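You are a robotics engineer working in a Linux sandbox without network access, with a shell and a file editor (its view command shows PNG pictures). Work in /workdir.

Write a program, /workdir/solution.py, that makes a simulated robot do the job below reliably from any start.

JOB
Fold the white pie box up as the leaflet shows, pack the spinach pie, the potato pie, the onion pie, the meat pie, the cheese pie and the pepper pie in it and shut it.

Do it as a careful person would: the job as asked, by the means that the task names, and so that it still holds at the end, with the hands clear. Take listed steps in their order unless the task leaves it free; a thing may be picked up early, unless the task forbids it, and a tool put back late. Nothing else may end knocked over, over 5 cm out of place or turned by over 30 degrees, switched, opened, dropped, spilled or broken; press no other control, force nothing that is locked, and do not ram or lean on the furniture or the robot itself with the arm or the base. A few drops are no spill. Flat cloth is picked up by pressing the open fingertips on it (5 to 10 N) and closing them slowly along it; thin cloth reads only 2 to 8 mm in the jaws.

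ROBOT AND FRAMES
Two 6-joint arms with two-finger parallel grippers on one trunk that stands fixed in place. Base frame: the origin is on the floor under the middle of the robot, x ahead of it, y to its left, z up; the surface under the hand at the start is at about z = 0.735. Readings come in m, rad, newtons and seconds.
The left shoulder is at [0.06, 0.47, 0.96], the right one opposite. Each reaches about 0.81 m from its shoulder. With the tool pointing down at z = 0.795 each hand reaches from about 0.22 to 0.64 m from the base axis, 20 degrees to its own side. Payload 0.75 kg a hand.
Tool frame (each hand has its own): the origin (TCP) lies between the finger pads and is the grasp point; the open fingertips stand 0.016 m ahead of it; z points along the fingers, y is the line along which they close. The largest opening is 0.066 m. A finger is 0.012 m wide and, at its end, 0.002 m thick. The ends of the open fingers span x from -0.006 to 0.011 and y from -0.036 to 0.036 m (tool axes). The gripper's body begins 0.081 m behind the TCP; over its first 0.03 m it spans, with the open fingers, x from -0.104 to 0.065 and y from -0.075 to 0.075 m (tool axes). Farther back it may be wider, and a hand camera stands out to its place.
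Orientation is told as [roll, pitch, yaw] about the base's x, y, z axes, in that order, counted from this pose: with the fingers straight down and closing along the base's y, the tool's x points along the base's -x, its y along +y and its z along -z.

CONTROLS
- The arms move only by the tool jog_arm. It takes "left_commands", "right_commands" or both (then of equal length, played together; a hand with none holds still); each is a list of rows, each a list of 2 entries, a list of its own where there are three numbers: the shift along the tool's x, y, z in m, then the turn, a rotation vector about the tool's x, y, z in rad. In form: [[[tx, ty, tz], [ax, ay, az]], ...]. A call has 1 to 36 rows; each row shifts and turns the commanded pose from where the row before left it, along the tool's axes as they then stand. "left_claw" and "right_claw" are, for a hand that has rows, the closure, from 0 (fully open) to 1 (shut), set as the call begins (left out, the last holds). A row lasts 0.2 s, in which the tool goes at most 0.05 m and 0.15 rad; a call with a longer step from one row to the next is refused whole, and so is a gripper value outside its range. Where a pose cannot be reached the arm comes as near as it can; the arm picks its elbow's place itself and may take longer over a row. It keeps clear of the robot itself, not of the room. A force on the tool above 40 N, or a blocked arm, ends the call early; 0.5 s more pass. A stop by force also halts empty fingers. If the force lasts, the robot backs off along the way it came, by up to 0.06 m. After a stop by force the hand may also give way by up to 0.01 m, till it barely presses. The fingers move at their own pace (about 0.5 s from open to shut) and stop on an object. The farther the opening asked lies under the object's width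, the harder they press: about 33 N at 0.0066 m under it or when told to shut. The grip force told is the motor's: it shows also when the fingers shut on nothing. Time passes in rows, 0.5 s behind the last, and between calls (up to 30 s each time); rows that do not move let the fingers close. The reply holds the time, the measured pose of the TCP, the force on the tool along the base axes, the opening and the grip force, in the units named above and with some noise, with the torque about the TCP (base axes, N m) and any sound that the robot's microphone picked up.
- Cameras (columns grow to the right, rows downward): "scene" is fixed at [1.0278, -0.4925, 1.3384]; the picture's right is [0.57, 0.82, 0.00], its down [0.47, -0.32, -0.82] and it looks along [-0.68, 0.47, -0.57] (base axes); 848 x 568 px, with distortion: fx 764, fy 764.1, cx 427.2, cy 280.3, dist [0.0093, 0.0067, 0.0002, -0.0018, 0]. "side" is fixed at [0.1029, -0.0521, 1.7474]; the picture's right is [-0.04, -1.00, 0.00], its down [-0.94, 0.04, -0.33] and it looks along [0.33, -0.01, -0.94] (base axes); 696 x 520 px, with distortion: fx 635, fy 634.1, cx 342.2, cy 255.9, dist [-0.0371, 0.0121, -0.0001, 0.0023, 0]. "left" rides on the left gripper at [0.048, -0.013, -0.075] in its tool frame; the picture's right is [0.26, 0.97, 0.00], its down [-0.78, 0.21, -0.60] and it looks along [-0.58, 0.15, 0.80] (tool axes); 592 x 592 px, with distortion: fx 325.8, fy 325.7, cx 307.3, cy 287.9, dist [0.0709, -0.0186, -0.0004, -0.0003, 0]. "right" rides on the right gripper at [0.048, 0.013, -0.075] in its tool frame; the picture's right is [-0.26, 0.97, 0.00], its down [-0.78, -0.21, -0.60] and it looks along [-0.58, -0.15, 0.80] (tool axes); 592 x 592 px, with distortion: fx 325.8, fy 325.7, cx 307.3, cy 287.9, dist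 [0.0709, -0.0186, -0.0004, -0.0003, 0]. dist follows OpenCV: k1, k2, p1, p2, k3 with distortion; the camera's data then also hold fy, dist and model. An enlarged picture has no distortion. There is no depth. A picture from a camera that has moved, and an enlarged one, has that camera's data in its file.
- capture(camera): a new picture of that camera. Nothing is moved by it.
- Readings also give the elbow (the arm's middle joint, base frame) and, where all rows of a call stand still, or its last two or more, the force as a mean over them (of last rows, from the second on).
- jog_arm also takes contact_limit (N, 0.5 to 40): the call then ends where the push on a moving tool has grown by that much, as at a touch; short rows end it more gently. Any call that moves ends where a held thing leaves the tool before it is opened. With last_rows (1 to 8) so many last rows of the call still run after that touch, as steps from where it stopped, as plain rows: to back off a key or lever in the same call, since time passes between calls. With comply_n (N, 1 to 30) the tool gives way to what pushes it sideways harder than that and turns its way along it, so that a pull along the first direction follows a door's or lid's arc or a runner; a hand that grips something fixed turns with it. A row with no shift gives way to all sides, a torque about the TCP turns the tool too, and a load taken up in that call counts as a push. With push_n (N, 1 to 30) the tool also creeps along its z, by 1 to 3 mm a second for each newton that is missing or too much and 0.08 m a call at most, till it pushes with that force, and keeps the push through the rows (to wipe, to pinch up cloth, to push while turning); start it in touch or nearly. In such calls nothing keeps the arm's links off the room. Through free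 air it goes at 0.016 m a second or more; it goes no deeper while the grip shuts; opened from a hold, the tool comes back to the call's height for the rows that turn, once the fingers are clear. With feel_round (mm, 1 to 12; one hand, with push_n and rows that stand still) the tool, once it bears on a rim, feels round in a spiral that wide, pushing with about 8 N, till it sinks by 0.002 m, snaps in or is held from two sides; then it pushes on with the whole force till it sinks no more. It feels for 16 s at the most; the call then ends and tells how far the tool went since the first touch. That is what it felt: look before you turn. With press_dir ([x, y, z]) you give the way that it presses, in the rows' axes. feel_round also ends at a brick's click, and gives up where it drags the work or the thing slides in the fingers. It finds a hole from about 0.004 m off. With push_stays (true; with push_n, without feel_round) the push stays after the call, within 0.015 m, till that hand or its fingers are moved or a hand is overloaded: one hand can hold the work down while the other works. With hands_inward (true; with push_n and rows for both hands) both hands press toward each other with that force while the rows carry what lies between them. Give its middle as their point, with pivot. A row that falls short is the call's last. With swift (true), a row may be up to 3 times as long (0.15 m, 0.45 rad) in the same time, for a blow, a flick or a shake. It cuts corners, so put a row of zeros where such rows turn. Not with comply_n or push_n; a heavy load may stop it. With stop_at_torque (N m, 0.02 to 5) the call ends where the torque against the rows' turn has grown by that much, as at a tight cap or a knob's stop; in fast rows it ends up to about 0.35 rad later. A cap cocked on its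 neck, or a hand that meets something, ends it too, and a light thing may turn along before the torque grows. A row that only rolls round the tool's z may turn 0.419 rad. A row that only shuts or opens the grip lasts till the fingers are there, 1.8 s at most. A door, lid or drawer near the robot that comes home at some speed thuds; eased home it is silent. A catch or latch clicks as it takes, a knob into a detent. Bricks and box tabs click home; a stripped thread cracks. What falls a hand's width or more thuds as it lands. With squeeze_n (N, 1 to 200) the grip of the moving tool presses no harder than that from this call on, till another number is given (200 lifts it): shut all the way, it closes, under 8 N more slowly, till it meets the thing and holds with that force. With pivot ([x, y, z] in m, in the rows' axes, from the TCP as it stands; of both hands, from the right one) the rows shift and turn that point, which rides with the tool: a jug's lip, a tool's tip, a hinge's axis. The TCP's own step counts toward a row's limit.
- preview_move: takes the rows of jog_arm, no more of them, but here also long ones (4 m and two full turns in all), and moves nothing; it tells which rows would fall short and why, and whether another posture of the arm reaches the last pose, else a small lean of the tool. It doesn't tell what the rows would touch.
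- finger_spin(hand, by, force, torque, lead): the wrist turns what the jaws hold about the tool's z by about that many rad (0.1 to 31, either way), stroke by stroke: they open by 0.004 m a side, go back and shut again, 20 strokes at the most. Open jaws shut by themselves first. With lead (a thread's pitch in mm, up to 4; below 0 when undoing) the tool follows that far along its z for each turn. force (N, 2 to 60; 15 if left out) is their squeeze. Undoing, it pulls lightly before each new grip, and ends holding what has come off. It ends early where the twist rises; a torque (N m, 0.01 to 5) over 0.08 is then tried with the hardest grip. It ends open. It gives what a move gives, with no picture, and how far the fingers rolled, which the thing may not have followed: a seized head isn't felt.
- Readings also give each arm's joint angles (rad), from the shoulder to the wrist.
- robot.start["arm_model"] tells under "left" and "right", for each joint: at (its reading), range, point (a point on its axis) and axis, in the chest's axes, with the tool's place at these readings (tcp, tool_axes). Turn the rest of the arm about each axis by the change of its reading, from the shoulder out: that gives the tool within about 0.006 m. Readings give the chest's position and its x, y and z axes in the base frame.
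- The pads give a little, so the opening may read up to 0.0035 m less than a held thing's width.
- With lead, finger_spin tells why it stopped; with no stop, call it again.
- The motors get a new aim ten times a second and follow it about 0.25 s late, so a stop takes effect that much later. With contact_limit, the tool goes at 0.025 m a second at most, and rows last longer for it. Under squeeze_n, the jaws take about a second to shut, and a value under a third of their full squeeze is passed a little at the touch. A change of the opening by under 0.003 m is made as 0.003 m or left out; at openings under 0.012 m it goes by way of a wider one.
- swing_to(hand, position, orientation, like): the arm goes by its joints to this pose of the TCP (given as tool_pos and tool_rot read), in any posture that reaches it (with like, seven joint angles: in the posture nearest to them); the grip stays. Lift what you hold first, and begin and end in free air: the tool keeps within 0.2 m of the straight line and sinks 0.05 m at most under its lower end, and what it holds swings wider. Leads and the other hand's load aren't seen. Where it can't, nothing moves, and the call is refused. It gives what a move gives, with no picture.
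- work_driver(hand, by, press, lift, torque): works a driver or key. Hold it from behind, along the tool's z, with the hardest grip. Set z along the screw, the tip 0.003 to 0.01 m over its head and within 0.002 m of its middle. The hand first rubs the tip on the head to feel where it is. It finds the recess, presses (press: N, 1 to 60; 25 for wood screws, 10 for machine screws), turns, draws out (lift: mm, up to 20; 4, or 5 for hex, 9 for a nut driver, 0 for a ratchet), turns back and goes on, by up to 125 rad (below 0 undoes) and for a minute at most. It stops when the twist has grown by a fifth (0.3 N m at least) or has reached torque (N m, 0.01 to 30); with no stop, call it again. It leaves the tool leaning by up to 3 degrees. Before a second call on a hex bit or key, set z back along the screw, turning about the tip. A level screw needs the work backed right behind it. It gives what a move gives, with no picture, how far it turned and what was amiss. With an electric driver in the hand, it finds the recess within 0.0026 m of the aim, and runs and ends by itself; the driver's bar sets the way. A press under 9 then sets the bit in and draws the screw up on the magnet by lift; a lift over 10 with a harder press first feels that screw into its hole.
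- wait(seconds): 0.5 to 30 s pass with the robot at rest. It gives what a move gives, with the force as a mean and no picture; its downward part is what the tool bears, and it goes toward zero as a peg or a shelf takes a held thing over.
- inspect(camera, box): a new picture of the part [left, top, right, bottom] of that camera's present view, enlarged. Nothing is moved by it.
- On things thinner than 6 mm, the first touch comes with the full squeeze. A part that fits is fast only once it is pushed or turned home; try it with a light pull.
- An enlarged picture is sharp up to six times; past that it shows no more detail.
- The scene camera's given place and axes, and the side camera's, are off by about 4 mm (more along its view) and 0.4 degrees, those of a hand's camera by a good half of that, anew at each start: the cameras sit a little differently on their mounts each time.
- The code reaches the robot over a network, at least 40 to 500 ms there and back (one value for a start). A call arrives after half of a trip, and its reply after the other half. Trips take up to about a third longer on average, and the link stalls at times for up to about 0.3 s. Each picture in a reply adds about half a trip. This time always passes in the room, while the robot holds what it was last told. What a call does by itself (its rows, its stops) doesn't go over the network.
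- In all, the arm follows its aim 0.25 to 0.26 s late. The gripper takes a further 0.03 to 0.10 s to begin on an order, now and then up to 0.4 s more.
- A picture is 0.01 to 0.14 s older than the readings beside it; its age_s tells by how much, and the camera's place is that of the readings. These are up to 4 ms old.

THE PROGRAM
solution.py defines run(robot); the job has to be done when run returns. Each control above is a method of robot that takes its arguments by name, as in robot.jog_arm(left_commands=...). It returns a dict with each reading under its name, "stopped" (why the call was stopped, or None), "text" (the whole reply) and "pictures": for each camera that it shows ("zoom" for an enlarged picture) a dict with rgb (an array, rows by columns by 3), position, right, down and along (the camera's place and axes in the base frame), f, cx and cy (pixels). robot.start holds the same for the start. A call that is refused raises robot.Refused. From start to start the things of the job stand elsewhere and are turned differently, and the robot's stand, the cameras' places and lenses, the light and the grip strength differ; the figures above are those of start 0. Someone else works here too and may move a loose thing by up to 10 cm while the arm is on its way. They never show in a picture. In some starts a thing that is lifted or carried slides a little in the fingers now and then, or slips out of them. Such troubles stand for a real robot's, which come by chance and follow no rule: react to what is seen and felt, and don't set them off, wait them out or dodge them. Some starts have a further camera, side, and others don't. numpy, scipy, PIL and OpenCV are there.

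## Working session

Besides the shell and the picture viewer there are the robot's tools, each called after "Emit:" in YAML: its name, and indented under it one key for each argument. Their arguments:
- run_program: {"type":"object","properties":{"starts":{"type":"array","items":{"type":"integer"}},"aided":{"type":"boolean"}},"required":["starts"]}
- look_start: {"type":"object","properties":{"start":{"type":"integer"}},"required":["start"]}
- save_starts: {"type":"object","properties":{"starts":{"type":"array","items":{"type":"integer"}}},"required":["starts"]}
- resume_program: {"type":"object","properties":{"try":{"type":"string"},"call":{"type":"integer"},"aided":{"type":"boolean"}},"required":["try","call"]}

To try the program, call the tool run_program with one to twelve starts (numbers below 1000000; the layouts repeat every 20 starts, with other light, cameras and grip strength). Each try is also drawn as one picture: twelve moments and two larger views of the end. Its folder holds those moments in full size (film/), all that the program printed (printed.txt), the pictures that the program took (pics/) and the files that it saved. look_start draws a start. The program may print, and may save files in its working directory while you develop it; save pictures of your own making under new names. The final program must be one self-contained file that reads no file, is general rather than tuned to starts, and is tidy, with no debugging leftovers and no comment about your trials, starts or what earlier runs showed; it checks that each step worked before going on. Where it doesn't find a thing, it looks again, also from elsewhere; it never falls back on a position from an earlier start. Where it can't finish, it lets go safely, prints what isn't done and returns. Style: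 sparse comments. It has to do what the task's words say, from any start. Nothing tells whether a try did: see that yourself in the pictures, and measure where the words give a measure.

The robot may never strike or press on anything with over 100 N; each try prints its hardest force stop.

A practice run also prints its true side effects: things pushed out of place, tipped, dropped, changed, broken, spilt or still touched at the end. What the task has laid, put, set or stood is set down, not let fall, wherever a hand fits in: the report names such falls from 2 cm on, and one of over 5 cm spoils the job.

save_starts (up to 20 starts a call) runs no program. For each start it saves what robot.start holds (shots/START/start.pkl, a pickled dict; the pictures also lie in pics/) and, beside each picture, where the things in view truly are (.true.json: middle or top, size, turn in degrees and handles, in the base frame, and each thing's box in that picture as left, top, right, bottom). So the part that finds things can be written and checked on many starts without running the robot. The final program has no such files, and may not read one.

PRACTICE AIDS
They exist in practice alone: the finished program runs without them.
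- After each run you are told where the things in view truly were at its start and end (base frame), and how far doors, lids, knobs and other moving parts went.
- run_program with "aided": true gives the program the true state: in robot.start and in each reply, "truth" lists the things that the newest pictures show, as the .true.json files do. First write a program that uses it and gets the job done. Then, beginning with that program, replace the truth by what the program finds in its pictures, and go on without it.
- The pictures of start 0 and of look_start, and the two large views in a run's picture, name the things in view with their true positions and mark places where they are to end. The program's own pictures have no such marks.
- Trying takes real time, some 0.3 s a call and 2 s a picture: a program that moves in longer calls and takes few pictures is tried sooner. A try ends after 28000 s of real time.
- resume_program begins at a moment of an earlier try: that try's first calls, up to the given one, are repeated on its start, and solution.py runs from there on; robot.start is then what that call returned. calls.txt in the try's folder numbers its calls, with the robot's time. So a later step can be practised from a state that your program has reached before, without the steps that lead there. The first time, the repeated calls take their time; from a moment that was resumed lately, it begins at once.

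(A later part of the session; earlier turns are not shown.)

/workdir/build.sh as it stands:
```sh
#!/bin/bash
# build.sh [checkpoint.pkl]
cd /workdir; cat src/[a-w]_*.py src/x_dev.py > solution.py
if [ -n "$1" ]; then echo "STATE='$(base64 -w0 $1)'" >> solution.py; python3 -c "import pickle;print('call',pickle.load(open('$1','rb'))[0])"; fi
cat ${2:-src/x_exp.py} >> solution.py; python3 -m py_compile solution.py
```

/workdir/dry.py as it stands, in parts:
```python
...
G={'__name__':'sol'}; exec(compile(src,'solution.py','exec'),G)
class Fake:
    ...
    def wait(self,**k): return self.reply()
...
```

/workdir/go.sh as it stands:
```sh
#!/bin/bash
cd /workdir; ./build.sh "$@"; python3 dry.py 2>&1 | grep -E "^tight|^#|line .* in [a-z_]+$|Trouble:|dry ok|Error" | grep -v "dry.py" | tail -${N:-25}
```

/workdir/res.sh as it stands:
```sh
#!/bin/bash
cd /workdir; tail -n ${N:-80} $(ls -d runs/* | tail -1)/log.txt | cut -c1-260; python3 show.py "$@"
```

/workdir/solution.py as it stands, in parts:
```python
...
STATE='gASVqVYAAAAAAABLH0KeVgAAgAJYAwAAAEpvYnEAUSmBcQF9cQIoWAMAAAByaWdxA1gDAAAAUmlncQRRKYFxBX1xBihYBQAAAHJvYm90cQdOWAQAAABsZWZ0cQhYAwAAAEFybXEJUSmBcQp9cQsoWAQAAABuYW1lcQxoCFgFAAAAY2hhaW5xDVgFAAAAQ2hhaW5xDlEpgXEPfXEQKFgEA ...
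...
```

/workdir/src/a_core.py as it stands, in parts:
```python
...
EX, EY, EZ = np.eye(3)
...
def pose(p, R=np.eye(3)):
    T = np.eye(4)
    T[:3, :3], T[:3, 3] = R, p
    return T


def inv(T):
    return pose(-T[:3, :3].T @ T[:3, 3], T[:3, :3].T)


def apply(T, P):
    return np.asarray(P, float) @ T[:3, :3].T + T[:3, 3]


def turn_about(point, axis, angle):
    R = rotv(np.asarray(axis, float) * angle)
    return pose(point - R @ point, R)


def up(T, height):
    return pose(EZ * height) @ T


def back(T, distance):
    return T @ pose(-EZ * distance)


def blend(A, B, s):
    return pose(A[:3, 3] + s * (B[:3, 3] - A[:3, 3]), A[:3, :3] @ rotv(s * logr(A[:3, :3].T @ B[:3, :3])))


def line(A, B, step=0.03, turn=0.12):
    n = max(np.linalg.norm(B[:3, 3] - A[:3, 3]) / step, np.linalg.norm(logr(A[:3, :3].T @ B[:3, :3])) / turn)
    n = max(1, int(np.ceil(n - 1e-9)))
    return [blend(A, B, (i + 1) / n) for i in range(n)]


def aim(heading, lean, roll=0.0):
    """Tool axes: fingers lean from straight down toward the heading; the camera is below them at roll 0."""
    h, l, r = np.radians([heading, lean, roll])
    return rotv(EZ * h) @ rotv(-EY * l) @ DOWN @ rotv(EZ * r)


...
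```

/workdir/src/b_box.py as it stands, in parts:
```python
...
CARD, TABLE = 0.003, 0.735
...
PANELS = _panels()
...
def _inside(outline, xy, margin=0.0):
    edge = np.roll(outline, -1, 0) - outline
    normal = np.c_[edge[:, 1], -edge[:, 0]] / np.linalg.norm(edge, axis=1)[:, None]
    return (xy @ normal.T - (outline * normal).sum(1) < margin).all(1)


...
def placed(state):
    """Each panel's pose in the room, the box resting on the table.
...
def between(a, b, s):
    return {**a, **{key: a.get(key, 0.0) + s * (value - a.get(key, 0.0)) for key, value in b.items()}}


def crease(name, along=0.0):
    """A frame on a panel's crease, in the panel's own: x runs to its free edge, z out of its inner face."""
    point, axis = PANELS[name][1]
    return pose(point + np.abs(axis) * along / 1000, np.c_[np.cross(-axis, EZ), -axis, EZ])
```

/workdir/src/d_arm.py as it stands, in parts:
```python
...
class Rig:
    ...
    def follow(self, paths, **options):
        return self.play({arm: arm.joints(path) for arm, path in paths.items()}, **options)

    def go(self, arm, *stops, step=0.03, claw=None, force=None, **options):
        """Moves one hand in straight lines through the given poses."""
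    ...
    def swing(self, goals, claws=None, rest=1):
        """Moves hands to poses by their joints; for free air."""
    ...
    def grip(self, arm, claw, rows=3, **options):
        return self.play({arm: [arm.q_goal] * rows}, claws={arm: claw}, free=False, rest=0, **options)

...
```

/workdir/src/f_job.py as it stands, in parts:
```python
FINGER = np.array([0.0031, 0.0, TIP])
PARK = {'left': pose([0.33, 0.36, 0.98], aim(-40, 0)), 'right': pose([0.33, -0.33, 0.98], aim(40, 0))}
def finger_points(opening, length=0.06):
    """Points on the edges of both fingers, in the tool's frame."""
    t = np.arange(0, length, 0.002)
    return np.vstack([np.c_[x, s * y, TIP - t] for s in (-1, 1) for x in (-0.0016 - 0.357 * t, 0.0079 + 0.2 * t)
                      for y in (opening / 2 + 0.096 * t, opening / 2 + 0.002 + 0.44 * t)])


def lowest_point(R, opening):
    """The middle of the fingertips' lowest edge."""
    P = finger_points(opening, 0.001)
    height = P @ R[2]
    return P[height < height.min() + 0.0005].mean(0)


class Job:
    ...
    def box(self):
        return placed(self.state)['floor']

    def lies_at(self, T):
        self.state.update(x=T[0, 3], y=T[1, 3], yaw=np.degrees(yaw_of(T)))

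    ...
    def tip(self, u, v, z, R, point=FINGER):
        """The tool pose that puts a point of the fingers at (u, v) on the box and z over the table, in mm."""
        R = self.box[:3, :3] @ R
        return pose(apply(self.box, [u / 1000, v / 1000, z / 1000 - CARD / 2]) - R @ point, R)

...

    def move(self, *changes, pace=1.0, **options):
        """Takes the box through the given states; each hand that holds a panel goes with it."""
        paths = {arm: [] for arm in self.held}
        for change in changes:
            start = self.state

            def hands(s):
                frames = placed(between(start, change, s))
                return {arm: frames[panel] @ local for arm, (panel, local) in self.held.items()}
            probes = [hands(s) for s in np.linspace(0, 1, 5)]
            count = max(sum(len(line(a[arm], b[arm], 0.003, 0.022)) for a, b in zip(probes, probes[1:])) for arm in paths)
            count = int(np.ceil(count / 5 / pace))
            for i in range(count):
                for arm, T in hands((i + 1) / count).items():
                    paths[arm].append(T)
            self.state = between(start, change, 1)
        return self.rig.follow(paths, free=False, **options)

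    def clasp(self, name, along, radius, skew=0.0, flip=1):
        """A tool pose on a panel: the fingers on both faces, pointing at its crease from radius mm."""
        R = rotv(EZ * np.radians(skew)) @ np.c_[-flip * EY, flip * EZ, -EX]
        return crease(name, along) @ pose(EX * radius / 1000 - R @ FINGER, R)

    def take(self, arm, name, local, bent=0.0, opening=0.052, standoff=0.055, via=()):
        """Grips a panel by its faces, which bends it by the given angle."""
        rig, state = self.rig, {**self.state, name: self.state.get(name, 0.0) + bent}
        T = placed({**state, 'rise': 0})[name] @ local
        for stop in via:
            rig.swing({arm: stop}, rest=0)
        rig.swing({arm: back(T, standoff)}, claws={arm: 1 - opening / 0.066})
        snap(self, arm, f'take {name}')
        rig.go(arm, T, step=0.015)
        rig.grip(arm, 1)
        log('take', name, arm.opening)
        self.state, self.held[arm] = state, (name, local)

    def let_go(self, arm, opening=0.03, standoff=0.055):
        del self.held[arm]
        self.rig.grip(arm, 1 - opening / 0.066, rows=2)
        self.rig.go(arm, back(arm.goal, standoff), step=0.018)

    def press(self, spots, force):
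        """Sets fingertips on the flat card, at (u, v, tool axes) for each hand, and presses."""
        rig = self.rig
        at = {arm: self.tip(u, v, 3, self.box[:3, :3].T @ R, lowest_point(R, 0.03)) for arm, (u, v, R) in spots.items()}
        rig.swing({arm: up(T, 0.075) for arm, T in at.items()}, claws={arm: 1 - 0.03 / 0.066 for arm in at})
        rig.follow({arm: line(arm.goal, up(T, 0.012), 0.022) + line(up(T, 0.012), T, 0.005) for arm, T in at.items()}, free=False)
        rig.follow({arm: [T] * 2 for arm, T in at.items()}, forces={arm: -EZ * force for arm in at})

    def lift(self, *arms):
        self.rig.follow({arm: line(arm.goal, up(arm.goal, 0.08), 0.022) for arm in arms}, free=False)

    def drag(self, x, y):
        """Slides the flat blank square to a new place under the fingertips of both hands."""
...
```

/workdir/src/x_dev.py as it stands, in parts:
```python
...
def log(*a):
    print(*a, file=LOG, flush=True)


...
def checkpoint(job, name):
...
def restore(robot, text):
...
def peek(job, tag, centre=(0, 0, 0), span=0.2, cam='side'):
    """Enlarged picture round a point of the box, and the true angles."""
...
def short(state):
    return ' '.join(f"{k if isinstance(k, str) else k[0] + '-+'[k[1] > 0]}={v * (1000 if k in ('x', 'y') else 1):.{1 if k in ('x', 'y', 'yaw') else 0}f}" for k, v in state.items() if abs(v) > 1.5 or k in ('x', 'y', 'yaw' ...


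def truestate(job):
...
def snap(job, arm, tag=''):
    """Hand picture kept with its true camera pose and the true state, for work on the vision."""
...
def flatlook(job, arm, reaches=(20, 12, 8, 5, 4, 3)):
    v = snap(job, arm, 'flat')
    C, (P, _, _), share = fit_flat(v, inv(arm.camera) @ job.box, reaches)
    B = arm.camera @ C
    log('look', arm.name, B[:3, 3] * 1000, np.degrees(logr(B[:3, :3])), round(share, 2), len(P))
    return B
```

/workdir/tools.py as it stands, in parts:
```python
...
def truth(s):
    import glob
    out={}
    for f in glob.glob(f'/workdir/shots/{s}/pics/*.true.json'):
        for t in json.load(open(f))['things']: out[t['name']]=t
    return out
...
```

```bash
cd /workdir && cat src/g_fold.py src/x_dev.py src/x_exp.py dry.py clear.py kin.py tools.py
```

```text
STATION = dict(x=0.41, y=0.055, yaw=0.0)
SET = 0.575


class Folding(Job):
    def take_lip(self, edge):
        rig, arm = self.rig, self.left
        self.drag(STATION['x'], edge - 0.322)
        rig.swing({self.right: PARK['right'], arm: self.tip(0, 290, 110, aim(-90, 10))}, claws={arm: 0.4})
        B = flatlook(self, arm)
        if B is not None:
            self.lies_at(B)
        self.take(arm, 'lip', self.clasp('lip', 0, 11, flip=-1), bent=12, opening=0.04,
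                  via=[self.tip(0, 390, 90, aim(-90, 65, -90))])
        self.move(dict(back=5.5, lid=5.5, lip=2))

    def raise_side(self, s):
        arm, name = self.right, ('side', s)
        level, tilted = dict(roll=0, back=5.5, lid=5.5, lip=2), dict(back=0, lid=0, lip=0)
        if s > 0:
            self.move(dict(STATION, x=0.43, roll=15), dict(tilted, x=0.425, roll=30), dict(x=0.345, roll=75))
            peek(self, 'rolled', (0, 80, 0), 0.3)
            self.take(arm, name, self.clasp(name, -70, 24, -17, 1), bent=12)
            self.move({name: 60}); self.move({name: FOLD, 'x': 0.413, 'roll': 40})
            peek(self, 'folded', (50, 0, 0), 0.2)
            self.rig.robot.wait(seconds=4)
            self.move({name: FOLD * SET, 'x': 0.373, 'roll': 62})
            self.let_go(arm)
            self.rig.swing({arm: pose([0.33, -0.2, 0.98], aim(40, 10))})
            peek(self, 'off', (50, 0, 0), 0.2)
            self.move(dict(x=0.425, roll=30), dict(level, x=0.42))
        else:
            self.move(dict(tilted, x=0.42, roll=-30), dict(x=0.42, roll=-58))
            peek(self, 'rolled', (0, 80, 0), 0.3)
            self.take(arm, name, self.clasp(name, -74, 27, 20, -1), bent=12)
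            self.move({name: 60, 'roll': -30}); self.move({**level, name: 110, 'x': 0.39}); self.move({name: FOLD - 2, 'x': 0.375})
            peek(self, 'folded', (-50, 0, 0), 0.2)
            self.rig.robot.wait(seconds=4)
            self.move({name: FOLD * SET, **STATION})
            self.let_go(arm)
            peek(self, 'off', (-50, 0, 0), 0.2)
FOLD = 146


import pickle, base64, json, time
from PIL import Image
LOG = open('log.txt', 'w')
np.set_printoptions(suppress=True, precision=1, linewidth=200)


def log(*a):
    print(*a, file=LOG, flush=True)


class Counted:
    def __init__(self, robot, n=0):
        self.robot, self.n, self.start, self.Refused, self.truth = robot, n, robot.start, robot.Refused, {}

    def __getattr__(self, name):
        def call(**kw):
            r = getattr(self.robot, name)(**kw)
            self.n += 1
            for t in r.get('truth') or []:
                self.truth[t['name'].replace('white pie box', '').strip()] = dict(t, n=self.n)
            heard = [l for l in r['text'].splitlines() if any(w in l.lower() for w in ('sound', 'hear', 'click', 'thud', 'crack'))]
            if heard:
                log('#', self.n, heard)
            return r
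        return call


def checkpoint(job, name):
    robot, job.rig.robot = job.rig.robot, None
    reply, job.rig.reply = job.rig.reply, None
    for v in job.fixed.values():
        v.rgb = None
    pickle.dump((robot.n, flatten(job)), open(f'ck_{name}.pkl', 'wb'))
    job.rig.robot, job.rig.reply = robot, reply
    log('CHECKPOINT', name, robot.n)


def flatten(job):
    import io

    class P(pickle.Pickler):
        def persistent_id(self, o):
            return o.__name__ if isinstance(o, type) and globals().get(o.__name__) is o and o.__name__ in OWN else None
    f = io.BytesIO()
    P(f, 2).dump(job)
    return f.getvalue()


OWN = ('Job', 'Folding', 'Rig', 'Arm', 'Chain', 'View', 'Survey', 'Tracker')


def restore(robot, text):
    import io

    class U(pickle.Unpickler):
        def persistent_load(self, name):
            return globals()[name]
    n, blob = pickle.loads(base64.b64decode(text))
    job = U(io.BytesIO(blob)).load()
    job.rig.robot = Counted(robot, n)
    if not hasattr(job, 'state'):
        B = job.__dict__['box']; job.state = dict(x=B[0, 3], y=B[1, 3], yaw=np.degrees(yaw_of(B))); job.held = {}
    for a in job.rig.arms:
        if a.lag.shape[1] == 2:
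            old, a.lag, a.lag_cov = a.lag, LAG.copy(), np.array([np.diag(s) ** 2 for s in LAG_SPREAD])
            a.lag[:, 0] = old[:, 0]
            a.touch = TIP * EZ
    return job


def peek(job, tag, centre=(0, 0, 0), span=0.2, cam='side'):
    """Enlarged picture round a point of the box, and the true angles."""
    r = job.rig.robot
    v = job.fixed[cam]
    Q = apply(inv(v.T), apply(job.box, np.array(centre) / 1000))
    c, w = v.pixels(Q), v.f[0] * span / Q[2]
    box = [int(max(0, c[0] - w)), int(max(0, c[1] - w * .75)), int(min(v.size[0], c[0] + w)), int(min(v.size[1], c[1] + w * .75))]
    im = r.inspect(camera=cam, box=box)['pictures']['zoom']['rgb'].copy()
    now = {k: t['now'] for k, t in r.truth.items() if 'now' in t and t['n'] == r.n and abs(t['now']) > 0.4}
    b = r.truth.get('', {})
    cv2.putText(im, f'{r.n} {tag}', (5, 22), 0, 0.7, (0, 255, 0), 2)
    Image.fromarray(im).save(f'peek_{r.n:04d}.jpg', quality=88)
    if b:
        log('@', r.n, tag, short({k: v for k, v in truestate(job).items() if isinstance(k, str) and k in 'x y yaw' or any(NAMES.get(n) == k and t['n'] == r.n for n, t in r.truth.items())}), 'z', round(b['centre'][2] * 1000 - job.box[2, 3] * 1000), 'tilt', b['tilt'])


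TRACE = []
_take = Rig.take


def _traced(self, reply):
    _take(self, reply)
    for a in self.arms:
        TRACE.append((self.robot.n if hasattr(self.robot, 'n') else 0, a.name, a.q_cmd.copy(), a.q.copy(), a.chain.jac(a.q)[1],
                      np.r_[reply.get(a.name + '_mean force', reply[a.name + '_ft_force']), reply[a.name + '_wrist_torque']]))


Rig.take = _traced


def run(robot):
    try:
        experiment(robot)
    except Exception:
        import traceback
        log(traceback.format_exc())
        print('EXC')
    pickle.dump(TRACE, open('trace.pkl', 'wb'))


def handpeek(job, arm, tag, centre, span=0.03):
    if not hasattr(job, 'lens'):
        job.lens = {}
    if arm.name not in job.lens:
        job.lens[arm.name] = View(job.rig.robot.capture(camera=arm.name)['pictures'][arm.name])
    v = job.lens[arm.name]
    v.T, v.rgb = arm.camera, None
    job.fixed[arm.name] = v
    peek(job, tag, centre, span, arm.name)
    del job.fixed[arm.name]




def wforce(arm, K=np.eye(4)):
    T, J = arm.chain.jac(arm.q)
    tau = STIFFNESS * (arm.q_cmd - arm.q - (arm.lag * arm.lag_terms(J)).sum(1))
    r = T[:3, :3] @ arm.touch
    A = J.T @ np.vstack([np.eye(3), np.cross(r, np.eye(3)).T])
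    W = np.array([1 / .4, 1 / 4., 1 / 1.5, 1 / .05, 1 / .15, 1 / .05])
    return K[:3, :3].T @ np.linalg.lstsq(A * W[:, None], tau * W, rcond=None)[0]


def wtorque(arm, K=np.eye(4)):
    """Moment that the wrist gives about its centre."""
    T, J = arm.chain.jac(arm.q)
    tau = STIFFNESS * (arm.q_cmd - arm.q - (arm.lag * arm.lag_terms(J)).sum(1))
    return (K[:3, :3].T @ np.linalg.solve(J[3:, 3:].T, tau[3:]) * 100).round()


NAMES = {'front wall': 'front', 'wall top': 'top', 'inner wall': 'inner', 'back wall': 'back', 'lid': 'lid', 'lid flap': 'lip'}
for _s, _n in ((-1, 'left'), (1, 'right')):
    NAMES.update({_n + ' side': ('side', _s), _n + ' front ear': ('ear', _s), _n + ' back ear': ('heel', _s), _n + ' lid wing': ('wing', _s)})


def short(state):
    return ' '.join(f"{k if isinstance(k, str) else k[0] + '-+'[k[1] > 0]}={v * (1000 if k in ('x', 'y') else 1):.{1 if k in ('x', 'y', 'yaw') else 0}f}" for k, v in state.items() if abs(v) > 1.5 or k in ('x', 'y', 'yaw'))


def truestate(job):
    r = job.rig.robot
    t = r.truth['']
    state = {NAMES[k]: v['now'] for k, v in r.truth.items() if k in NAMES}
    state.update(x=t['centre'][0], y=t['centre'][1], yaw=t['yaw'])
    axes = [np.array(v['axis']) for k, v in r.truth.items() if v['n'] == r.n and k in ('front wall', 'wall top', 'inner wall', 'back wall', 'lid', 'lid flap')]
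    if axes:
        a = axes[0] * np.sign(axes[0][0])
        if t['tilt'] < 5:
            state['yaw'] = (np.degrees(np.arctan2(a[1], a[0])) + t['yaw']) / 2
    return state


def truebox(job):
    job.state = {**job.state, 'roll': 0, 'pitch': 0, **truestate(job)}


def snap(job, arm, tag=''):
    """Hand picture kept with its true camera pose and the true state, for work on the vision."""
    v = job.rig.picture(arm.name)
    r = job.rig.robot
    now = {k: t['now'] for k, t in r.truth.items() if 'now' in t}
    pickle.dump(dict(rgb=v.rgb, f=v.f, c=v.c, dist=v.dist, camera=arm.camera, at=arm.at, opening=arm.opening, box=job.box, state=dict(job.state), now=now,
                     truth=r.truth.get(''), arm=arm.name, tag=tag), open(f'snap_{r.n:04d}.pkl', 'wb'))
    return v




def flatlook(job, arm, reaches=(20, 12, 8, 5, 4, 3)):
    v = snap(job, arm, 'flat')
    C, (P, _, _), share = fit_flat(v, inv(arm.camera) @ job.box, reaches)
    B = arm.camera @ C
    log('look', arm.name, B[:3, 3] * 1000, np.degrees(logr(B[:3, :3])), round(share, 2), len(P))
    return B


def experiment(robot):
    job = restore(robot, STATE); job.__class__ = Folding; rig = job.rig
    job.take_lip(0.415)
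    job.raise_side(1)
    checkpoint(job, 'a')
    job.raise_side(-1)
    job.let_go(job.left, 0.02)
    rig.swing({job.left: job.tip(0, 100, 130, aim(-60, 15))}, claws={job.left: 0})
    peek(job, 'free', (0, 80, 0), 0.3); snap(job, job.left, 'sides up'); snap(job, job.right, 'sides up')
    checkpoint(job, 'b')
# kinematic dry run of an experiment that starts from a checkpoint
import os,sys,runpy,numpy as np
os.makedirs('/tmp/dry',exist_ok=True); os.chdir('/tmp/dry')
src=open('/workdir/solution.py').read()
G={'__name__':'sol'}; exec(compile(src,'solution.py','exec'),G)
class Fake:
    Refused=Exception; start={}; n=0; rows=0
    def reply(self):
        r={'t':0,'text':'','stopped':None,'pictures':{'zoom':{'rgb':np.zeros((30,40,3),np.uint8)}}}
        for a in JOB.rig.arms:
            T=a.chain.fk(a.q_goal); q=np.zeros(7); q[a.chain.keep]=a.q_goal
            r[a.name+'_tool_pos']=T[:3,3]; r[a.name+'_tool_rot']=G['Rot'].from_matrix(T[:3,:3]@G['DOWN']).as_euler('xyz')
            r[a.name+'_joint angles']=q; r[a.name+'_opening']=self.op.get(a.name,a.opening)
            r[a.name+'_ft_force']=np.zeros(3); r[a.name+'_grip_force']=0; r[a.name+'_wrist_torque']=np.zeros(3)
        return r
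    op={}
    def jog_arm(self,**k):
        self.n+=1; self.rows+=max(len(k.get(h+'_commands',[])) for h in('left','right'))
        for h in('left','right'):
            if h+'_claw' in k: self.op[h]=0.066*(1-k[h+'_claw']) if k[h+'_claw']<1 else 0.002
        return self.reply()
    def wait(self,**k): return self.reply()
    def capture(self,**k): return self.reply()
    def inspect(self,**k): return self.reply()
_r=G['restore']
def restore(robot,text):
    global JOB
    JOB=_r(robot,text); return JOB
G['restore']=restore
G['truebox']=G['log']=lambda *a:None; G['checkpoint']=lambda *a:None
G['peek']=G['handpeek']=G['snap']=lambda *a,**k:None
G['flatlook']=lambda *a,**k:None
sys.path.insert(0,'/workdir'); import clear
_m=G['Job'].move
def move(self,*ch,**k):
    global MOVE
    MOVE=(dict(self.state),ch); r=_m(self,*ch,**k); MOVE=None; return r
MOVE=None; G['Job'].move=move
_p=G['Rig'].play
def play(self,joints,claws=None,*a,**k):
    n=max(len(q) for q in joints.values()); worst={}
    ops={m:(0.066*(1-claws[m]) if claws and m in claws else m.opening) for m in self.arms}
    prev={m:m.q_goal for m in self.arms}; jump=0
    for i in range(n):
        qs={m:(joints[m][min(i,len(joints[m])-1)] if m in joints else m.q_goal) for m in self.arms}
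        jump=max(jump,*[np.abs(qs[m]-prev[m]).max() for m in qs]); prev=qs
        st=JOB.state if not MOVE else G['between'](MOVE[0],MOVE[1][0],(i+1)/n) if len(MOVE[1])==1 else None
        for key,v in clear.check(G,JOB,qs,ops,st).items(): worst[key]=min(worst.get(key,9),v)
    bad={key:round(v*1000) for key,v in worst.items() if v<0.011}
    if jump>0.3: bad['jump']=round(jump,2)
    if bad:
        fr=sys._getframe(1); where=[]
        while fr and fr.f_code.co_name!='<module>':
            if fr.f_code.co_name not in('follow','go','swing','grip','settle','move'): where.append(f'{fr.f_code.co_name}:{fr.f_lineno}')
            fr=fr.f_back
        print('tight',' '.join(where[:2]),bad)
    return _p(self,joints,claws,*a,**k)
G['Rig'].play=play
f=Fake(); G['experiment'](f); print('dry ok',f.n,'calls',f.rows,'rows')
# clearance model for planning (dev only)
import numpy as np
def boxpts(x,y,z,n=4):
    g=np.array(np.meshgrid(np.linspace(*x,n),np.linspace(*y,n),np.linspace(*z,n))).reshape(3,-1).T
    return g/1000
BODY=[((-35,30),(-75,75),(-125,-81)),((30,65),(-32,32),(-125,-68)),((-104,-30),(-25,25),(-160,-85)),((-35,35),(-35,35),(-235,-125))]
BODYP=np.vstack([boxpts(*b,5) for b in BODY])
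def fingerpts(o,t0=0):
    P=[]
    for s in(-1,1):
        for t in np.r_[np.arange(t0,30,4),np.arange(30,98,10)]:
            w=min(t,60)
            for x in (-1.6-.357*w,3,7.9+.2*w):
                for y in (o*500+.096*min(t,40),o*500+2+.44*min(t,75)): P.append((x,s*y,16-t))
    return np.array(P)/1000
def dbox(P,b):
    lo,hi=np.array(b).T/1000
    d=np.maximum(lo-P,P-hi); return np.linalg.norm(np.maximum(d,0),axis=1)+np.minimum(d.max(1),0)
def armpts(G,a,q,o):
    T=a.true(q); pts=a.chain.frames(q+a.offset)[1]
    w=G['apply'](T,[0,0,-.2]); e=pts[2]
    return T,G['apply'](T,BODYP),G['apply'](T,fingerpts(o)),np.linspace(w,e,7)
PLAT=((-300,190),(-700,700),(780,833)); TAB=((210,900),(-900,470),(700,735)); TRAY=((280,700),(-400,-150),(730,765))
def stand(P): return np.where((P[:,1]<.40)&(P[:,1]>-.17),(0.575+0.45*(P[:,2]-.735)-P[:,0])*.9,1)
def check(G,job,qs,ops,st):
    out={}; D={a:armpts(G,a,qs[a],ops[a]) for a in job.rig.arms}
    for a,(T,B,F,L) in D.items():
        n=a.name[0]; A=np.vstack([B,F])
        out[n+'plat']=min(dbox(A,PLAT).min(),dbox(L,PLAT).min()-.035); out[n+'tab']=dbox(B,TAB).min(); out[n+'ftab']=dbox(F,TAB).min()+.012
        out[n+'tray']=dbox(A,TRAY).min(); out[n+'stand']=min(stand(A).min(),stand(L).min()-.035)
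        q=qs[a]; out[n+'sing']=abs(q[4])/10-.015; out[n+'lim']=min((q-a.chain.range[:,0]).min(),(a.chain.range[:,1]-q).min())/4
        if st is None: continue
        fr=G['placed'](st); P=np.vstack([G['apply'](fr[k],np.c_[e[0][::2],np.zeros(len(e[0][::2]))]) for k,e in G['EDGES'].items()])
        Q=G['apply'](G['inv'](T),P); out[n+'box']=min(dbox(Q,b).min() for b in BODY)
    (T1,B1,F1,L1),(T2,B2,F2,L2)=D.values()
    d=1
    for (T,_,_,_),(_,B,F,L) in ((D[job.left],D[job.right]),(D[job.right],D[job.left])):
        I=G['inv'](T)
        for b in BODY: d=min(d,dbox(G['apply'](I,np.vstack([B,F])),b).min(),dbox(G['apply'](I,L),b).min()-.035)
    out['hands']=min(d,np.linalg.norm(F1[:,None]-F2[None],axis=2).min(),np.linalg.norm(L1[:,None]-L2[None],axis=2).min()-.07)
    return out
import numpy as np,sys,os
os.makedirs('/tmp/dry',exist_ok=True); os.chdir('/tmp/dry')
G={'__name__':'sol'}; exec(compile(open('/workdir/solution.py').read(),'solution.py','exec'),G); globals().update({k:v for k,v in G.items() if not k.startswith('__')})
class F: start={}; Refused=Exception
job=restore(F(),STATE); L,Rr=job.left,job.right
np.set_printoptions(precision=2)
import pickle, json, numpy as np, cv2
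from PIL import Image
def load(s): return pickle.load(open(f'/workdir/shots/{s}/start.pkl','rb'))
def truth(s):
    import glob
    out={}
    for f in glob.glob(f'/workdir/shots/{s}/pics/*.true.json'):
        for t in json.load(open(f))['things']: out[t['name']]=t
    return out
def montage(ims, cols, path, w=None):
    ims=[np.asarray(i) for i in ims]
    if w: ims=[cv2.resize(i,(w,int(i.shape[0]*w/i.shape[1])),interpolation=cv2.INTER_AREA) for i in ims]
    H=max(i.shape[0] for i in ims);W=max(i.shape[1] for i in ims)
    rows=(len(ims)+cols-1)//cols
    out=np.zeros((rows*H,cols*W,3),np.uint8)
    for k,i in enumerate(ims):
        if i.ndim==2: i=np.dstack([i]*3)
        out[(k//cols)*H:(k//cols)*H+i.shape[0],(k%cols)*W:(k%cols)*W+i.shape[1]]=i[...,:3]
    Image.fromarray(out).save(path)
def loadpic(path):
    j=json.load(open(path.replace('.png','.json')))
    p={k:(np.array(v) if isinstance(v,list) else v) for k,v in j.items()}
    p['rgb']=np.array(Image.open(path).convert('RGB'))
    return p
def project(p,P):
    P=np.asarray(P,float); d=P-p['position']
    z=d@p['along']; x=d@p['right']/z; y=d@p['down']/z
    if p.get('dist') is not None:
        k1,k2,p1,p2,k3=p['dist']; r2=x*x+y*y; f=1+k1*r2+k2*r2*r2+k3*r2**3
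        x,y=x*f+2*p1*x*y+p2*(r2+2*x*x), y*f+p1*(r2+2*y*y)+2*p2*x*y
    return np.stack([p['f']*x+p['cx'],p.get('fy',p['f'])*y+p['cy']],-1)
def ortho(p,c,yaw,z,ur,vr,res):
    a=np.radians(yaw); ex=np.array([np.cos(a),np.sin(a),0]); ey=np.array([-np.sin(a),np.cos(a),0])
    u=np.arange(ur[0],ur[1],res); v=np.arange(vr[0],vr[1],res)
    V,U=np.meshgrid(v,u)
    P=np.array([c[0],c[1],z])+U[...,None]*ex+V[...,None]*ey
    q=project(p,P).astype(np.float32)
    return cv2.remap(p['rgb'],q[...,0],q[...,1],cv2.INTER_CUBIC)
```

View /workdir/start0/pics/000_scene.png

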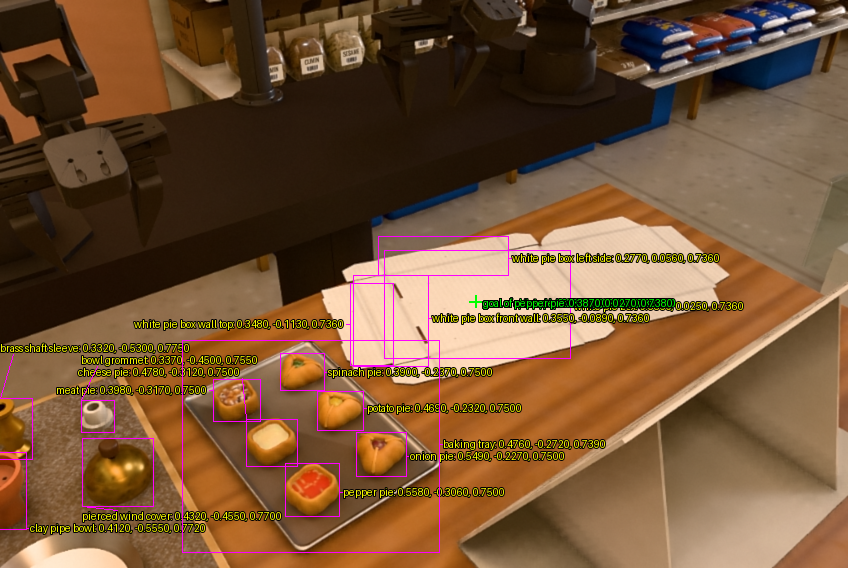

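```bash
cd /workdir && ls pics runs | head -120; cat show.py; ls runs/039_start13 runs/038_start13; cat runs/039_start13/log.txt | cut -c1-250
```

```text
pics:
m0.png
m1.png

runs:
002_start2
003_start13
004_start13
004_start6
005_start0
005_start9
006_start13
007_start13
008_start13
009_start13
010_start13
011_start13
012_start13
012_start24
012_start47
013_start13
014_start13
015_start13
016_start13
017_start13
018_start13
019_start13
020_start13
021_start13
022_start13
023_start13
024_start13
025_start13
026_start13
027_start13
028_start13
029_start13
030_start13
031_start13
032_start13
033_start13
034_start13
035_start13
036_start13
037_start13
038_start13
039_start13
import sys,glob; sys.path.insert(0,'/workdir')
from tools import *
d=sorted(glob.glob('/workdir/runs/*'))[-1] if len(sys.argv)<2 or sys.argv[1]=='-' else sorted(glob.glob(f'/workdir/runs/{sys.argv[1]}*'))[-1]
fs=sorted(glob.glob(d+'/peek_*.jpg')); print(d,len(fs))
if len(sys.argv)>2: fs=eval('fs['+sys.argv[2]+']')
cols=int(sys.argv[3]) if len(sys.argv)>3 else (3 if len(fs)<=9 else 4)
if fs: montage([Image.open(f) for f in fs],cols,'/workdir/pics/m0.png',w=min(1200//cols,400))
runs/038_start13:
calls.txt
ck_a.pkl
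ck_b.pkl
ck_d-1.pkl
ck_d1.pkl
film
film.png
log.txt
peek_0044.jpg
peek_0046.jpg
peek_0048.jpg
peek_0053.jpg
peek_0055.jpg
peek_0057.jpg
peek_0059.jpg
peek_0064.jpg
peek_0070.jpg
peek_0074.jpg
peek_0076.jpg
peek_0078.jpg
peek_0080.jpg
peek_0085.jpg
pics
printed.txt
snap_0038.pkl
snap_0041.pkl
snap_0050.pkl
snap_0065.pkl
snap_0072.pkl
snap_0086.pkl
solution.py
trace.pkl

runs/039_start13:
calls.txt
ck_a.pkl
ck_b.pkl
film
film.png
log.txt
peek_0046.jpg
peek_0053.jpg
peek_0059.jpg
peek_0062.jpg
peek_0070.jpg
peek_0075.jpg
peek_0079.jpg
pics
printed.txt
snap_0038.pkl
snap_0041.pkl
snap_0048.pkl
snap_0064.pkl
snap_0080.pkl
snap_0081.pkl
solution.py
trace.pkl
look left [410.9  89.3 735.8] [0.2 0.1 0.1] 0.97 298
take lip 0.002
@ 46 rolled lip=-3 x=359.0 y=59.0 yaw=4.0 z 0 tilt 75
take ('side', 1) 0.0
@ 53 folded front=-2 lip=-2 x=418.0 y=57.0 yaw=0.0 z -4 tilt 39
@ 59 off x=373.0 y=56.0 yaw=1.0 z 0 tilt 62
CHECKPOINT a 60
@ 62 rolled lip=4 x=433.0 y=58.0 yaw=-1.0 z 12 tilt 58
take ('side', -1) 0.002
@ 70 folded lid=8 ear-=-5 side-=139 x=384.0 y=60.0 yaw=1.1 z 1 tilt 0
@ 75 off lid=6 lip=2 side-=81 x=412.0 y=56.0 yaw=0.3 z 3 tilt 1
@ 79 free lid=66 lip=11 wing-=-19 side-=74 x=416.0 y=-43.0 yaw=-3.2 z 1 tilt 0
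CHECKPOINT b 81
```

```bash
cd /workdir && python3 - <<'E'
import re
s=open('src/f_job.py').read()
a=s.index("    def move(self"); b=s.index("    def clasp(")
s=s[:a]+'''    def move(self, *changes, pace=1.0, **options):
        """Takes the box through the given states; each hand that holds a panel goes with it."""
        paths = {arm: [] for arm in self.held}
        for change in changes:
            start, frames = self.state, placed(self.state)
            now = {arm: inv(frames[panel]) @ (paths[arm][-1] if paths[arm] else arm.goal)
                   for arm, (panel, _) in self.held.items()}

            def hands(s):
                frames = placed(between(start, change, s))
                return {arm: frames[panel] @ blend(now[arm], local, s) for arm, (panel, local) in self.held.items()}
            probes = [hands(s) for s in np.linspace(0, 1, 5)]
            count = max(sum(len(line(a[arm], b[arm], 0.003, 0.022)) for a, b in zip(probes, probes[1:])) for arm in paths)
            count = int(np.ceil(count / 5 / pace))
            for i in range(count):
                for arm, T in hands((i + 1) / count).items():
                    paths[arm].append(T)
            self.state = between(start, change, 1)
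        return self.rig.follow(paths, free=False, **options)

'''+s[b:]
a=s.index("    def take(self, arm, name"); b=s.index("    def let_go(")
s=s[:a]+'''    def take(self, arm, name, local, bent=0.0, opening=0.052, standoff=0.055, via=(), look=True):
        """Grips a panel by its faces, which bends it by the given angle."""
        def target():
            return placed(self.state)[name] @ turn_about(*PANELS[name][1], np.radians(bent)) @ local
        rig = self.rig
        for stop in via:
            rig.swing({arm: stop}, rest=0)
        rig.swing({arm: back(target(), standoff)}, claws={arm: 1 - opening / 0.066})
        if look:
            self.look(arm, f'take {name}')
        rig.go(arm, back(target(), standoff * 0.8), target(), step=0.015)
        rig.grip(arm, 1)
        log('take', name, arm.opening)
        self.state[name], self.held[arm] = self.state.get(name, 0.0) + bent, (name, local)

    def against(self, name, state, R, along, radius, opening=0.0):
        """The tool pose in which the fingertips, radius mm from a panel's crease, touch its outer face."""
        F, C = placed(state)[name], crease(name, along)
        T = F @ C @ pose(EX * radius / 1000)
        T = pose(T[:3, 3] - R @ FINGER, R)
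        P = apply(inv(F) @ T, finger_points(opening))
        return pose(-F[:3, 2] * (P[_inside(PANELS[name][2], P[:, :2], 0.001), 2].max() + CARD / 2)) @ T

'''+s[b:]
s=s.replace("def press(self, spots, force):","def press(self, spots, force, opening=0.03):").replace("lowest_point(R, 0.03)","lowest_point(R, opening)").replace("1 - 0.03 / 0.066 for arm in at","1 - opening / 0.066 for arm in at")
open('src/f_job.py','w').write(s)

s=open('src/x_dev.py').read()
s+='''

def _look(job, arm, tag=''):
    snap(job, arm, tag)
    r = job.rig.robot
    if '' not in r.truth:
        return
    t = r.truth['']
    new = truestate(job)
    if t['tilt'] > 5:
        key = 'roll' if abs(job.state.get('roll', 0)) > abs(job.state.get('pitch', 0)) else 'pitch'
        new[key] = t['tilt'] * np.sign(job.state[key])
    job.state = {**job.state, **new, 'rise': 0}
    job.state['rise'] = max(0, t['centre'][2] - job.box[2, 3] - 0.001)
    log('look', r.n, tag, short(job.state), round(job.state['rise'] * 1000))


Job.look = _look
'''
open('src/x_dev.py','w').write(s)
s=open('dry.py').read()
s=s.replace("G['flatlook']=lambda *a,**k:None","G['flatlook']=lambda *a,**k:None; G['Job'].look=lambda *a,**k:None")
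open('dry.py','w').write(s)
E
cat > src/g_fold.py <<'E'


STATION = dict(x=0.41, y=0.055, yaw=0.0, rise=0.0)
SET = 0.575
FOLD = 146


class Folding(Job):
    def take_lip(self, edge):
        rig, arm = self.rig, self.left
        self.drag(STATION['x'], edge - 0.322)
        rig.swing({self.right: PARK['right'], arm: self.tip(0, 290, 110, aim(-90, 10))}, claws={arm: 0.4})
        B = flatlook(self, arm)
        if B is not None:
            self.lies_at(B)
        self.take(arm, 'lip', self.clasp('lip', 0, 11, flip=-1), bent=12, opening=0.04,
                  via=[self.tip(0, 390, 90, aim(-90, 65, -90))], look=False)
        self.move(dict(back=5.5, lid=5.5, lip=2))

    def raise_side(self, s):
        arm, name = self.right, ('side', s)
        level, tilted = dict(STATION, roll=0, back=5.5, lid=5.5, lip=2), dict(STATION, back=0, lid=0, lip=0)
        if s > 0:
            self.move(dict(STATION, x=0.43, roll=15), dict(tilted, x=0.425, roll=30), dict(x=0.345, roll=75))
            self.take(arm, name, self.clasp(name, -70, 22, -17, 1), bent=12)
            self.move({**tilted, name: 60, 'x': 0.35, 'roll': 75}); self.move({name: FOLD, 'x': 0.413, 'roll': 40})
            peek(self, 'folded', (50, 0, 0), 0.2)
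            self.rig.robot.wait(seconds=4)
            self.move({name: FOLD * SET, 'x': 0.373, 'roll': 62})
            self.let_go(arm)
            self.rig.swing({arm: pose([0.33, -0.2, 0.98], aim(40, 10))})
            peek(self, 'off', (50, 0, 0), 0.2)
            self.move(dict(x=0.425, roll=30), dict(level, x=0.42))
        else:
            self.move(dict(tilted, x=0.42, roll=-30), dict(x=0.42, roll=-58))
            self.take(arm, name, self.clasp(name, -74, 27, 20, -1), bent=12)
            self.move({**tilted, name: 60, 'x': 0.42, 'roll': -30}); self.move({**level, name: 110, 'x': 0.39}); self.move({name: FOLD - 2, 'x': 0.375})
            peek(self, 'folded', (-50, 0, 0), 0.2)
            self.rig.robot.wait(seconds=4)
            self.move({name: FOLD * SET, **STATION})
            self.let_go(self.left, 0.02, 0.06)
            self.state.update(back=0, lid=0, lip=0)
            self.lift(self.left)
            self.let_go(arm)
            peek(self, 'off', (0, 80, 0), 0.3)
E
cat > src/x_exp.py <<'E'


def experiment(robot):
    job = restore(robot, STATE); job.__class__ = Folding; rig = job.rig
    job.take_lip(0.415)
    job.raise_side(1)
    checkpoint(job, 'a')
    job.raise_side(-1)
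    rig.swing({job.left: job.tip(0, 100, 130, aim(-60, 15))}, claws={job.left: 0})
    peek(job, 'free', (0, 80, 0), 0.3); job.look(job.left, 'sides up'); job.look(job.right, 'sides up')
    checkpoint(job, 'b')
E
./go.sh runs/007_start13/ck_cal.pkl
```

```text
call 31
tight take:737 take_lip:793 {'lftab': -5}
tight take:738 take_lip:793 {'lftab': 7}
tight raise_side:801 experiment:1033 {'ltab': 10}
tight raise_side:803 experiment:1033 {'rbox': 3}
tight raise_side:810 experiment:1033 {'ltab': 10}
tight raise_side:814 experiment:1035 {'rtab': 5, 'rbox': 4}
dry ok 36 calls 305 rows
```

Emit:
resume_program:
  try: "007_start13"
  call: 31
  aided: true

```text
start 13: the program ran to its end; ended at 158 s after 48 calls; force stops 0; side effects: none; picture: runs/040_start13/film.png
truly, at the start (base frame, m): white pie box middle [0.437, 0.024, 0.736], turned -1.0 degrees; spinach pie middle [0.407, -0.229, 0.75], turned -99.0 degrees; white pie box inside top [0.437, 0.026, 0.738], turned -1.0 degrees; potato pie middle [0.487, -0.234, 0.75], turned -90.0 degrees; onion pie middle [0.567, -0.239, 0.75], turned -81.0 degrees; meat pie middle [0.406, -0.31, 0.75], turned -99.0 degrees; cheese pie middle [0.486, -0.314, 0.75], turned -90.0 degrees; pepper pie middle [0.566, -0.319, 0.75], turned -81.0 degrees; pierced wind cover middle [0.432, -0.455, 0.77], turned -90.0 degrees; baking tray middle [0.488, -0.274, 0.739], turned -93.0 degrees; bowl grommet middle [0.337, -0.45, 0.755], turned -90.0 degrees; brass shaft sleeve middle [0.332, -0.53, 0.775], turned -90.0 degrees; clay pipe bowl middle [0.412, -0.555, 0.772], turned -90.0 degrees; white pie box inner wall middle [0.433, -0.143, 0.736], turned to 0.0 degrees (shut 90.0, open 0.0); white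 pie box left side middle [0.323, 0.027, 0.736], turned to 0.0 degrees (shut 90.0, open 0.0); white pie box wall top middle [0.433, -0.119, 0.736], turned to 0.0 degrees (shut 90.0, open 0.0)
truly, at the end (base frame, m): white pie box middle [0.413, 0.055, 0.737], turned 0.0 degrees; spinach pie middle [0.407, -0.229, 0.75], turned -99.0 degrees; white pie box inside top [0.413, 0.056, 0.738], turned 0.0 degrees; potato pie middle [0.487, -0.234, 0.75], turned -90.0 degrees; onion pie middle [0.567, -0.239, 0.75], turned -81.0 degrees; meat pie middle [0.406, -0.31, 0.75], turned -99.0 degrees; cheese pie middle [0.486, -0.314, 0.75], turned -90.0 degrees; pepper pie middle [0.566, -0.319, 0.75], turned -81.0 degrees; white pie box left front ear middle [0.319, -0.066, 0.758], turned to -0.9 degrees (shut 90.0, open 0.0); white pie box left side middle [0.319, 0.054, 0.758], turned to 81.7 degrees (shut 90.0, open 0.0); white pie box front wall middle [0.414, -0.064, 0.737], turned to 0.6 degrees (shut 90.0, open 0.0); white pie box wall top middle [0.414, -0.088, 0.737], turned to -0.0 degrees (shut 90.0, open 0.0); white pie box back wall middle [0.413, 0.173, 0.737], turned to -0.6 degrees (shut 90.0, open 0.0); white pie box inner wall middle [0.414, -0.113, 0.737], turned to 0.0 degrees (shut 90.0, open 0.0); white pie box right back ear middle [0.509, 0.173, 0.758], turned to -0.8 degrees (shut 90.0, open 0.0); white pie box left back ear middle [0.318, 0.172, 0.758], turned to -0.6 degrees (shut 90.0, open 0.0)
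truly, parts that move: white pie box inner wall turns from 90 (shut) to 0 (open) degrees: 0 at the start, 0 to 0 on the way, 0 at the end; white pie box left side turns from 90 (shut) to 0 (open) degrees: 0 at the start, 0 to 141 on the way, 81.7 at the end; white pie box wall top turns from 90 (shut) to 0 (open) degrees: 0 at the start, 0 to 0.2 on the way, -0 at the end; white pie box left lid wing turns from 90 (shut) to 0 (open) degrees: 0 at the start, 0 to 0.1 on the way, 0.1 at the end; white pie box lid flap turns from 90 (shut) to 0 (open) degrees: 0 at the start, -3.1 to 9.8 on the way, 0.6 at the end; white pie box lid turns from 90 (shut) to 0 (open) degrees: 0 at the start, -3.1 to 9.2 on the way, 0.5 at the end; white pie box front wall turns from 90 (shut) to 0 (open) degrees: -0 at the start, -2.8 to 1.2 on the way, 0.6 at the end; white pie box back wall turns from 90 (shut) to 0 (open) degrees: -0 at the start, -0.7 to 3.2 on the way, -0.6 at the end
```

```bash
cd /workdir && ./res.sh
```

```text
look left [409.3  90.1 735.8] [ 0.2  0.1 -0.1] 0.97 292
take lip 0.002
look 46 take ('side', 1) x=359.0 y=59.0 yaw=4.0 lip=-3 roll=75 0
take ('side', 1) 0.002
@ 51 folded front=-2 lip=-2 ear+=-5 side+=139 x=414.0 y=56.0 yaw=0.0 z -2 tilt 41
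@ 57 off front=-2 x=371.0 y=56.0 yaw=0.0 z 0 tilt 62
CHECKPOINT a 58
look 61 take ('side', -1) x=397.0 y=58.0 yaw=-2.0 lip=-2 back=3 lid=-3 roll=-58 wing+=2 side+=82 0
take ('side', -1) 0.002
@ 67 folded ear-=-5 lid=8 side-=140 x=378.0 y=56.0 yaw=0.8 z 1 tilt 1
@ 75 off side-=82 x=413.0 y=55.0 yaw=0.0 z 1 tilt 0
@ 77 free side-=82 x=413.0 y=55.0 yaw=0.0 z 1 tilt 0
look 78 sides up x=413.0 y=55.0 yaw=0.0 side+=82 side-=82 0
look 79 sides up x=413.0 y=55.0 yaw=0.0 side+=82 side-=82 0
CHECKPOINT b 79
/workdir/runs/040_start13 5
```

View /workdir/pics/m0.png

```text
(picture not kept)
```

```bash
cd /workdir
cat >> src/g_fold.py <<'E'

    def push_ear(self, arm, name, R, to=165, radius=30, height=17):
        rig, side = self.rig, ('side', name[1])
        start, wall = self.state.get(name, 0.0), self.state[side]
        path = []
        for angle in np.linspace(start - 25, to, 20):
            give = 10 * max(0, angle - 90) / 75
            state = {**self.state, name: angle, side: wall - give}
            path.append(self.against(name, state, self.box[:3, :3] @ R, name[1] * (91.5 + height), radius))
        rig.swing({arm: up(path[0], 0.06)}, claws={arm: 1}, rest=0)
        rig.go(arm, path[0], step=0.02, rest=0)
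        rig.follow({arm: path}, free=False)
        peek(self, f'{name}', (60 * name[1], 100 if name[0] == 'heel' else -100, 0), 0.13)
        rig.robot.wait(seconds=4)
        rig.follow({arm: path[:-10:-1] + line(path[-9], up(path[-9], 0.06), 0.02)}, free=False)
        self.state[name] = to * SET
        peek(self, 'off', (60 * name[1], 100 if name[0] == 'heel' else -100, 0), 0.13)

    def fold_ears(self):
        left, right = self.left, self.right
        self.press({right: (0, 25, aim(90, 42))}, 8, 0.066)
        self.push_ear(left, ('heel', 1), aim(-60, 12))
        self.push_ear(left, ('heel', -1), aim(-80, 12))
        self.lift(right)
        self.look(left, 'heels')
        checkpoint(self, 'c')
        self.rig.swing({right: self.tip(0, -120, 120, aim(60, 20))})
        self.press({left: (0, -15, aim(-90, 30))}, 8, 0.066)
        self.push_ear(right, ('ear', 1), aim(70, 28))
        self.push_ear(right, ('ear', -1), aim(80, 15))
        self.lift(left)
        self.look(right, 'ears')
E
cat > src/x_exp.py <<'E'


def experiment(robot):
    job = restore(robot, STATE); job.__class__ = Folding; rig = job.rig
    job.fold_ears()
    peek(job, 'free', (0, 0, 0), 0.2)
    checkpoint(job, 'd')
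E
./go.sh runs/040_start13/ck_b.pkl
```

```text
call 79
tight press:759 fold_ears:843 {'hands': 3}
tight push_ear:833 fold_ears:844 {'lstand': 9}
tight push_ear:834 fold_ears:844 {'lstand': 9, 'hands': -13}
tight push_ear:837 fold_ears:844 {'hands': -13}
tight push_ear:832 fold_ears:845 {'hands': 9}
tight push_ear:834 fold_ears:845 {'hands': -1}
tight push_ear:837 fold_ears:845 {'hands': -1}
tight lift:764 fold_ears:846 {'hands': 1}
tight fold_ears:849 experiment:1064 {'hands': 7}
tight press:759 fold_ears:850 {'hands': 5}
tight push_ear:833 fold_ears:851 {'rstand': 6}
tight push_ear:834 fold_ears:851 {'rstand': 6, 'hands': 1}
tight push_ear:837 fold_ears:851 {'hands': 1}
tight push_ear:832 fold_ears:852 {'hands': 7}
tight push_ear:834 fold_ears:852 {'hands': 0}
tight push_ear:837 fold_ears:852 {'hands': 0}
tight lift:764 fold_ears:853 {'hands': 2}
dry ok 25 calls 235 rows
```

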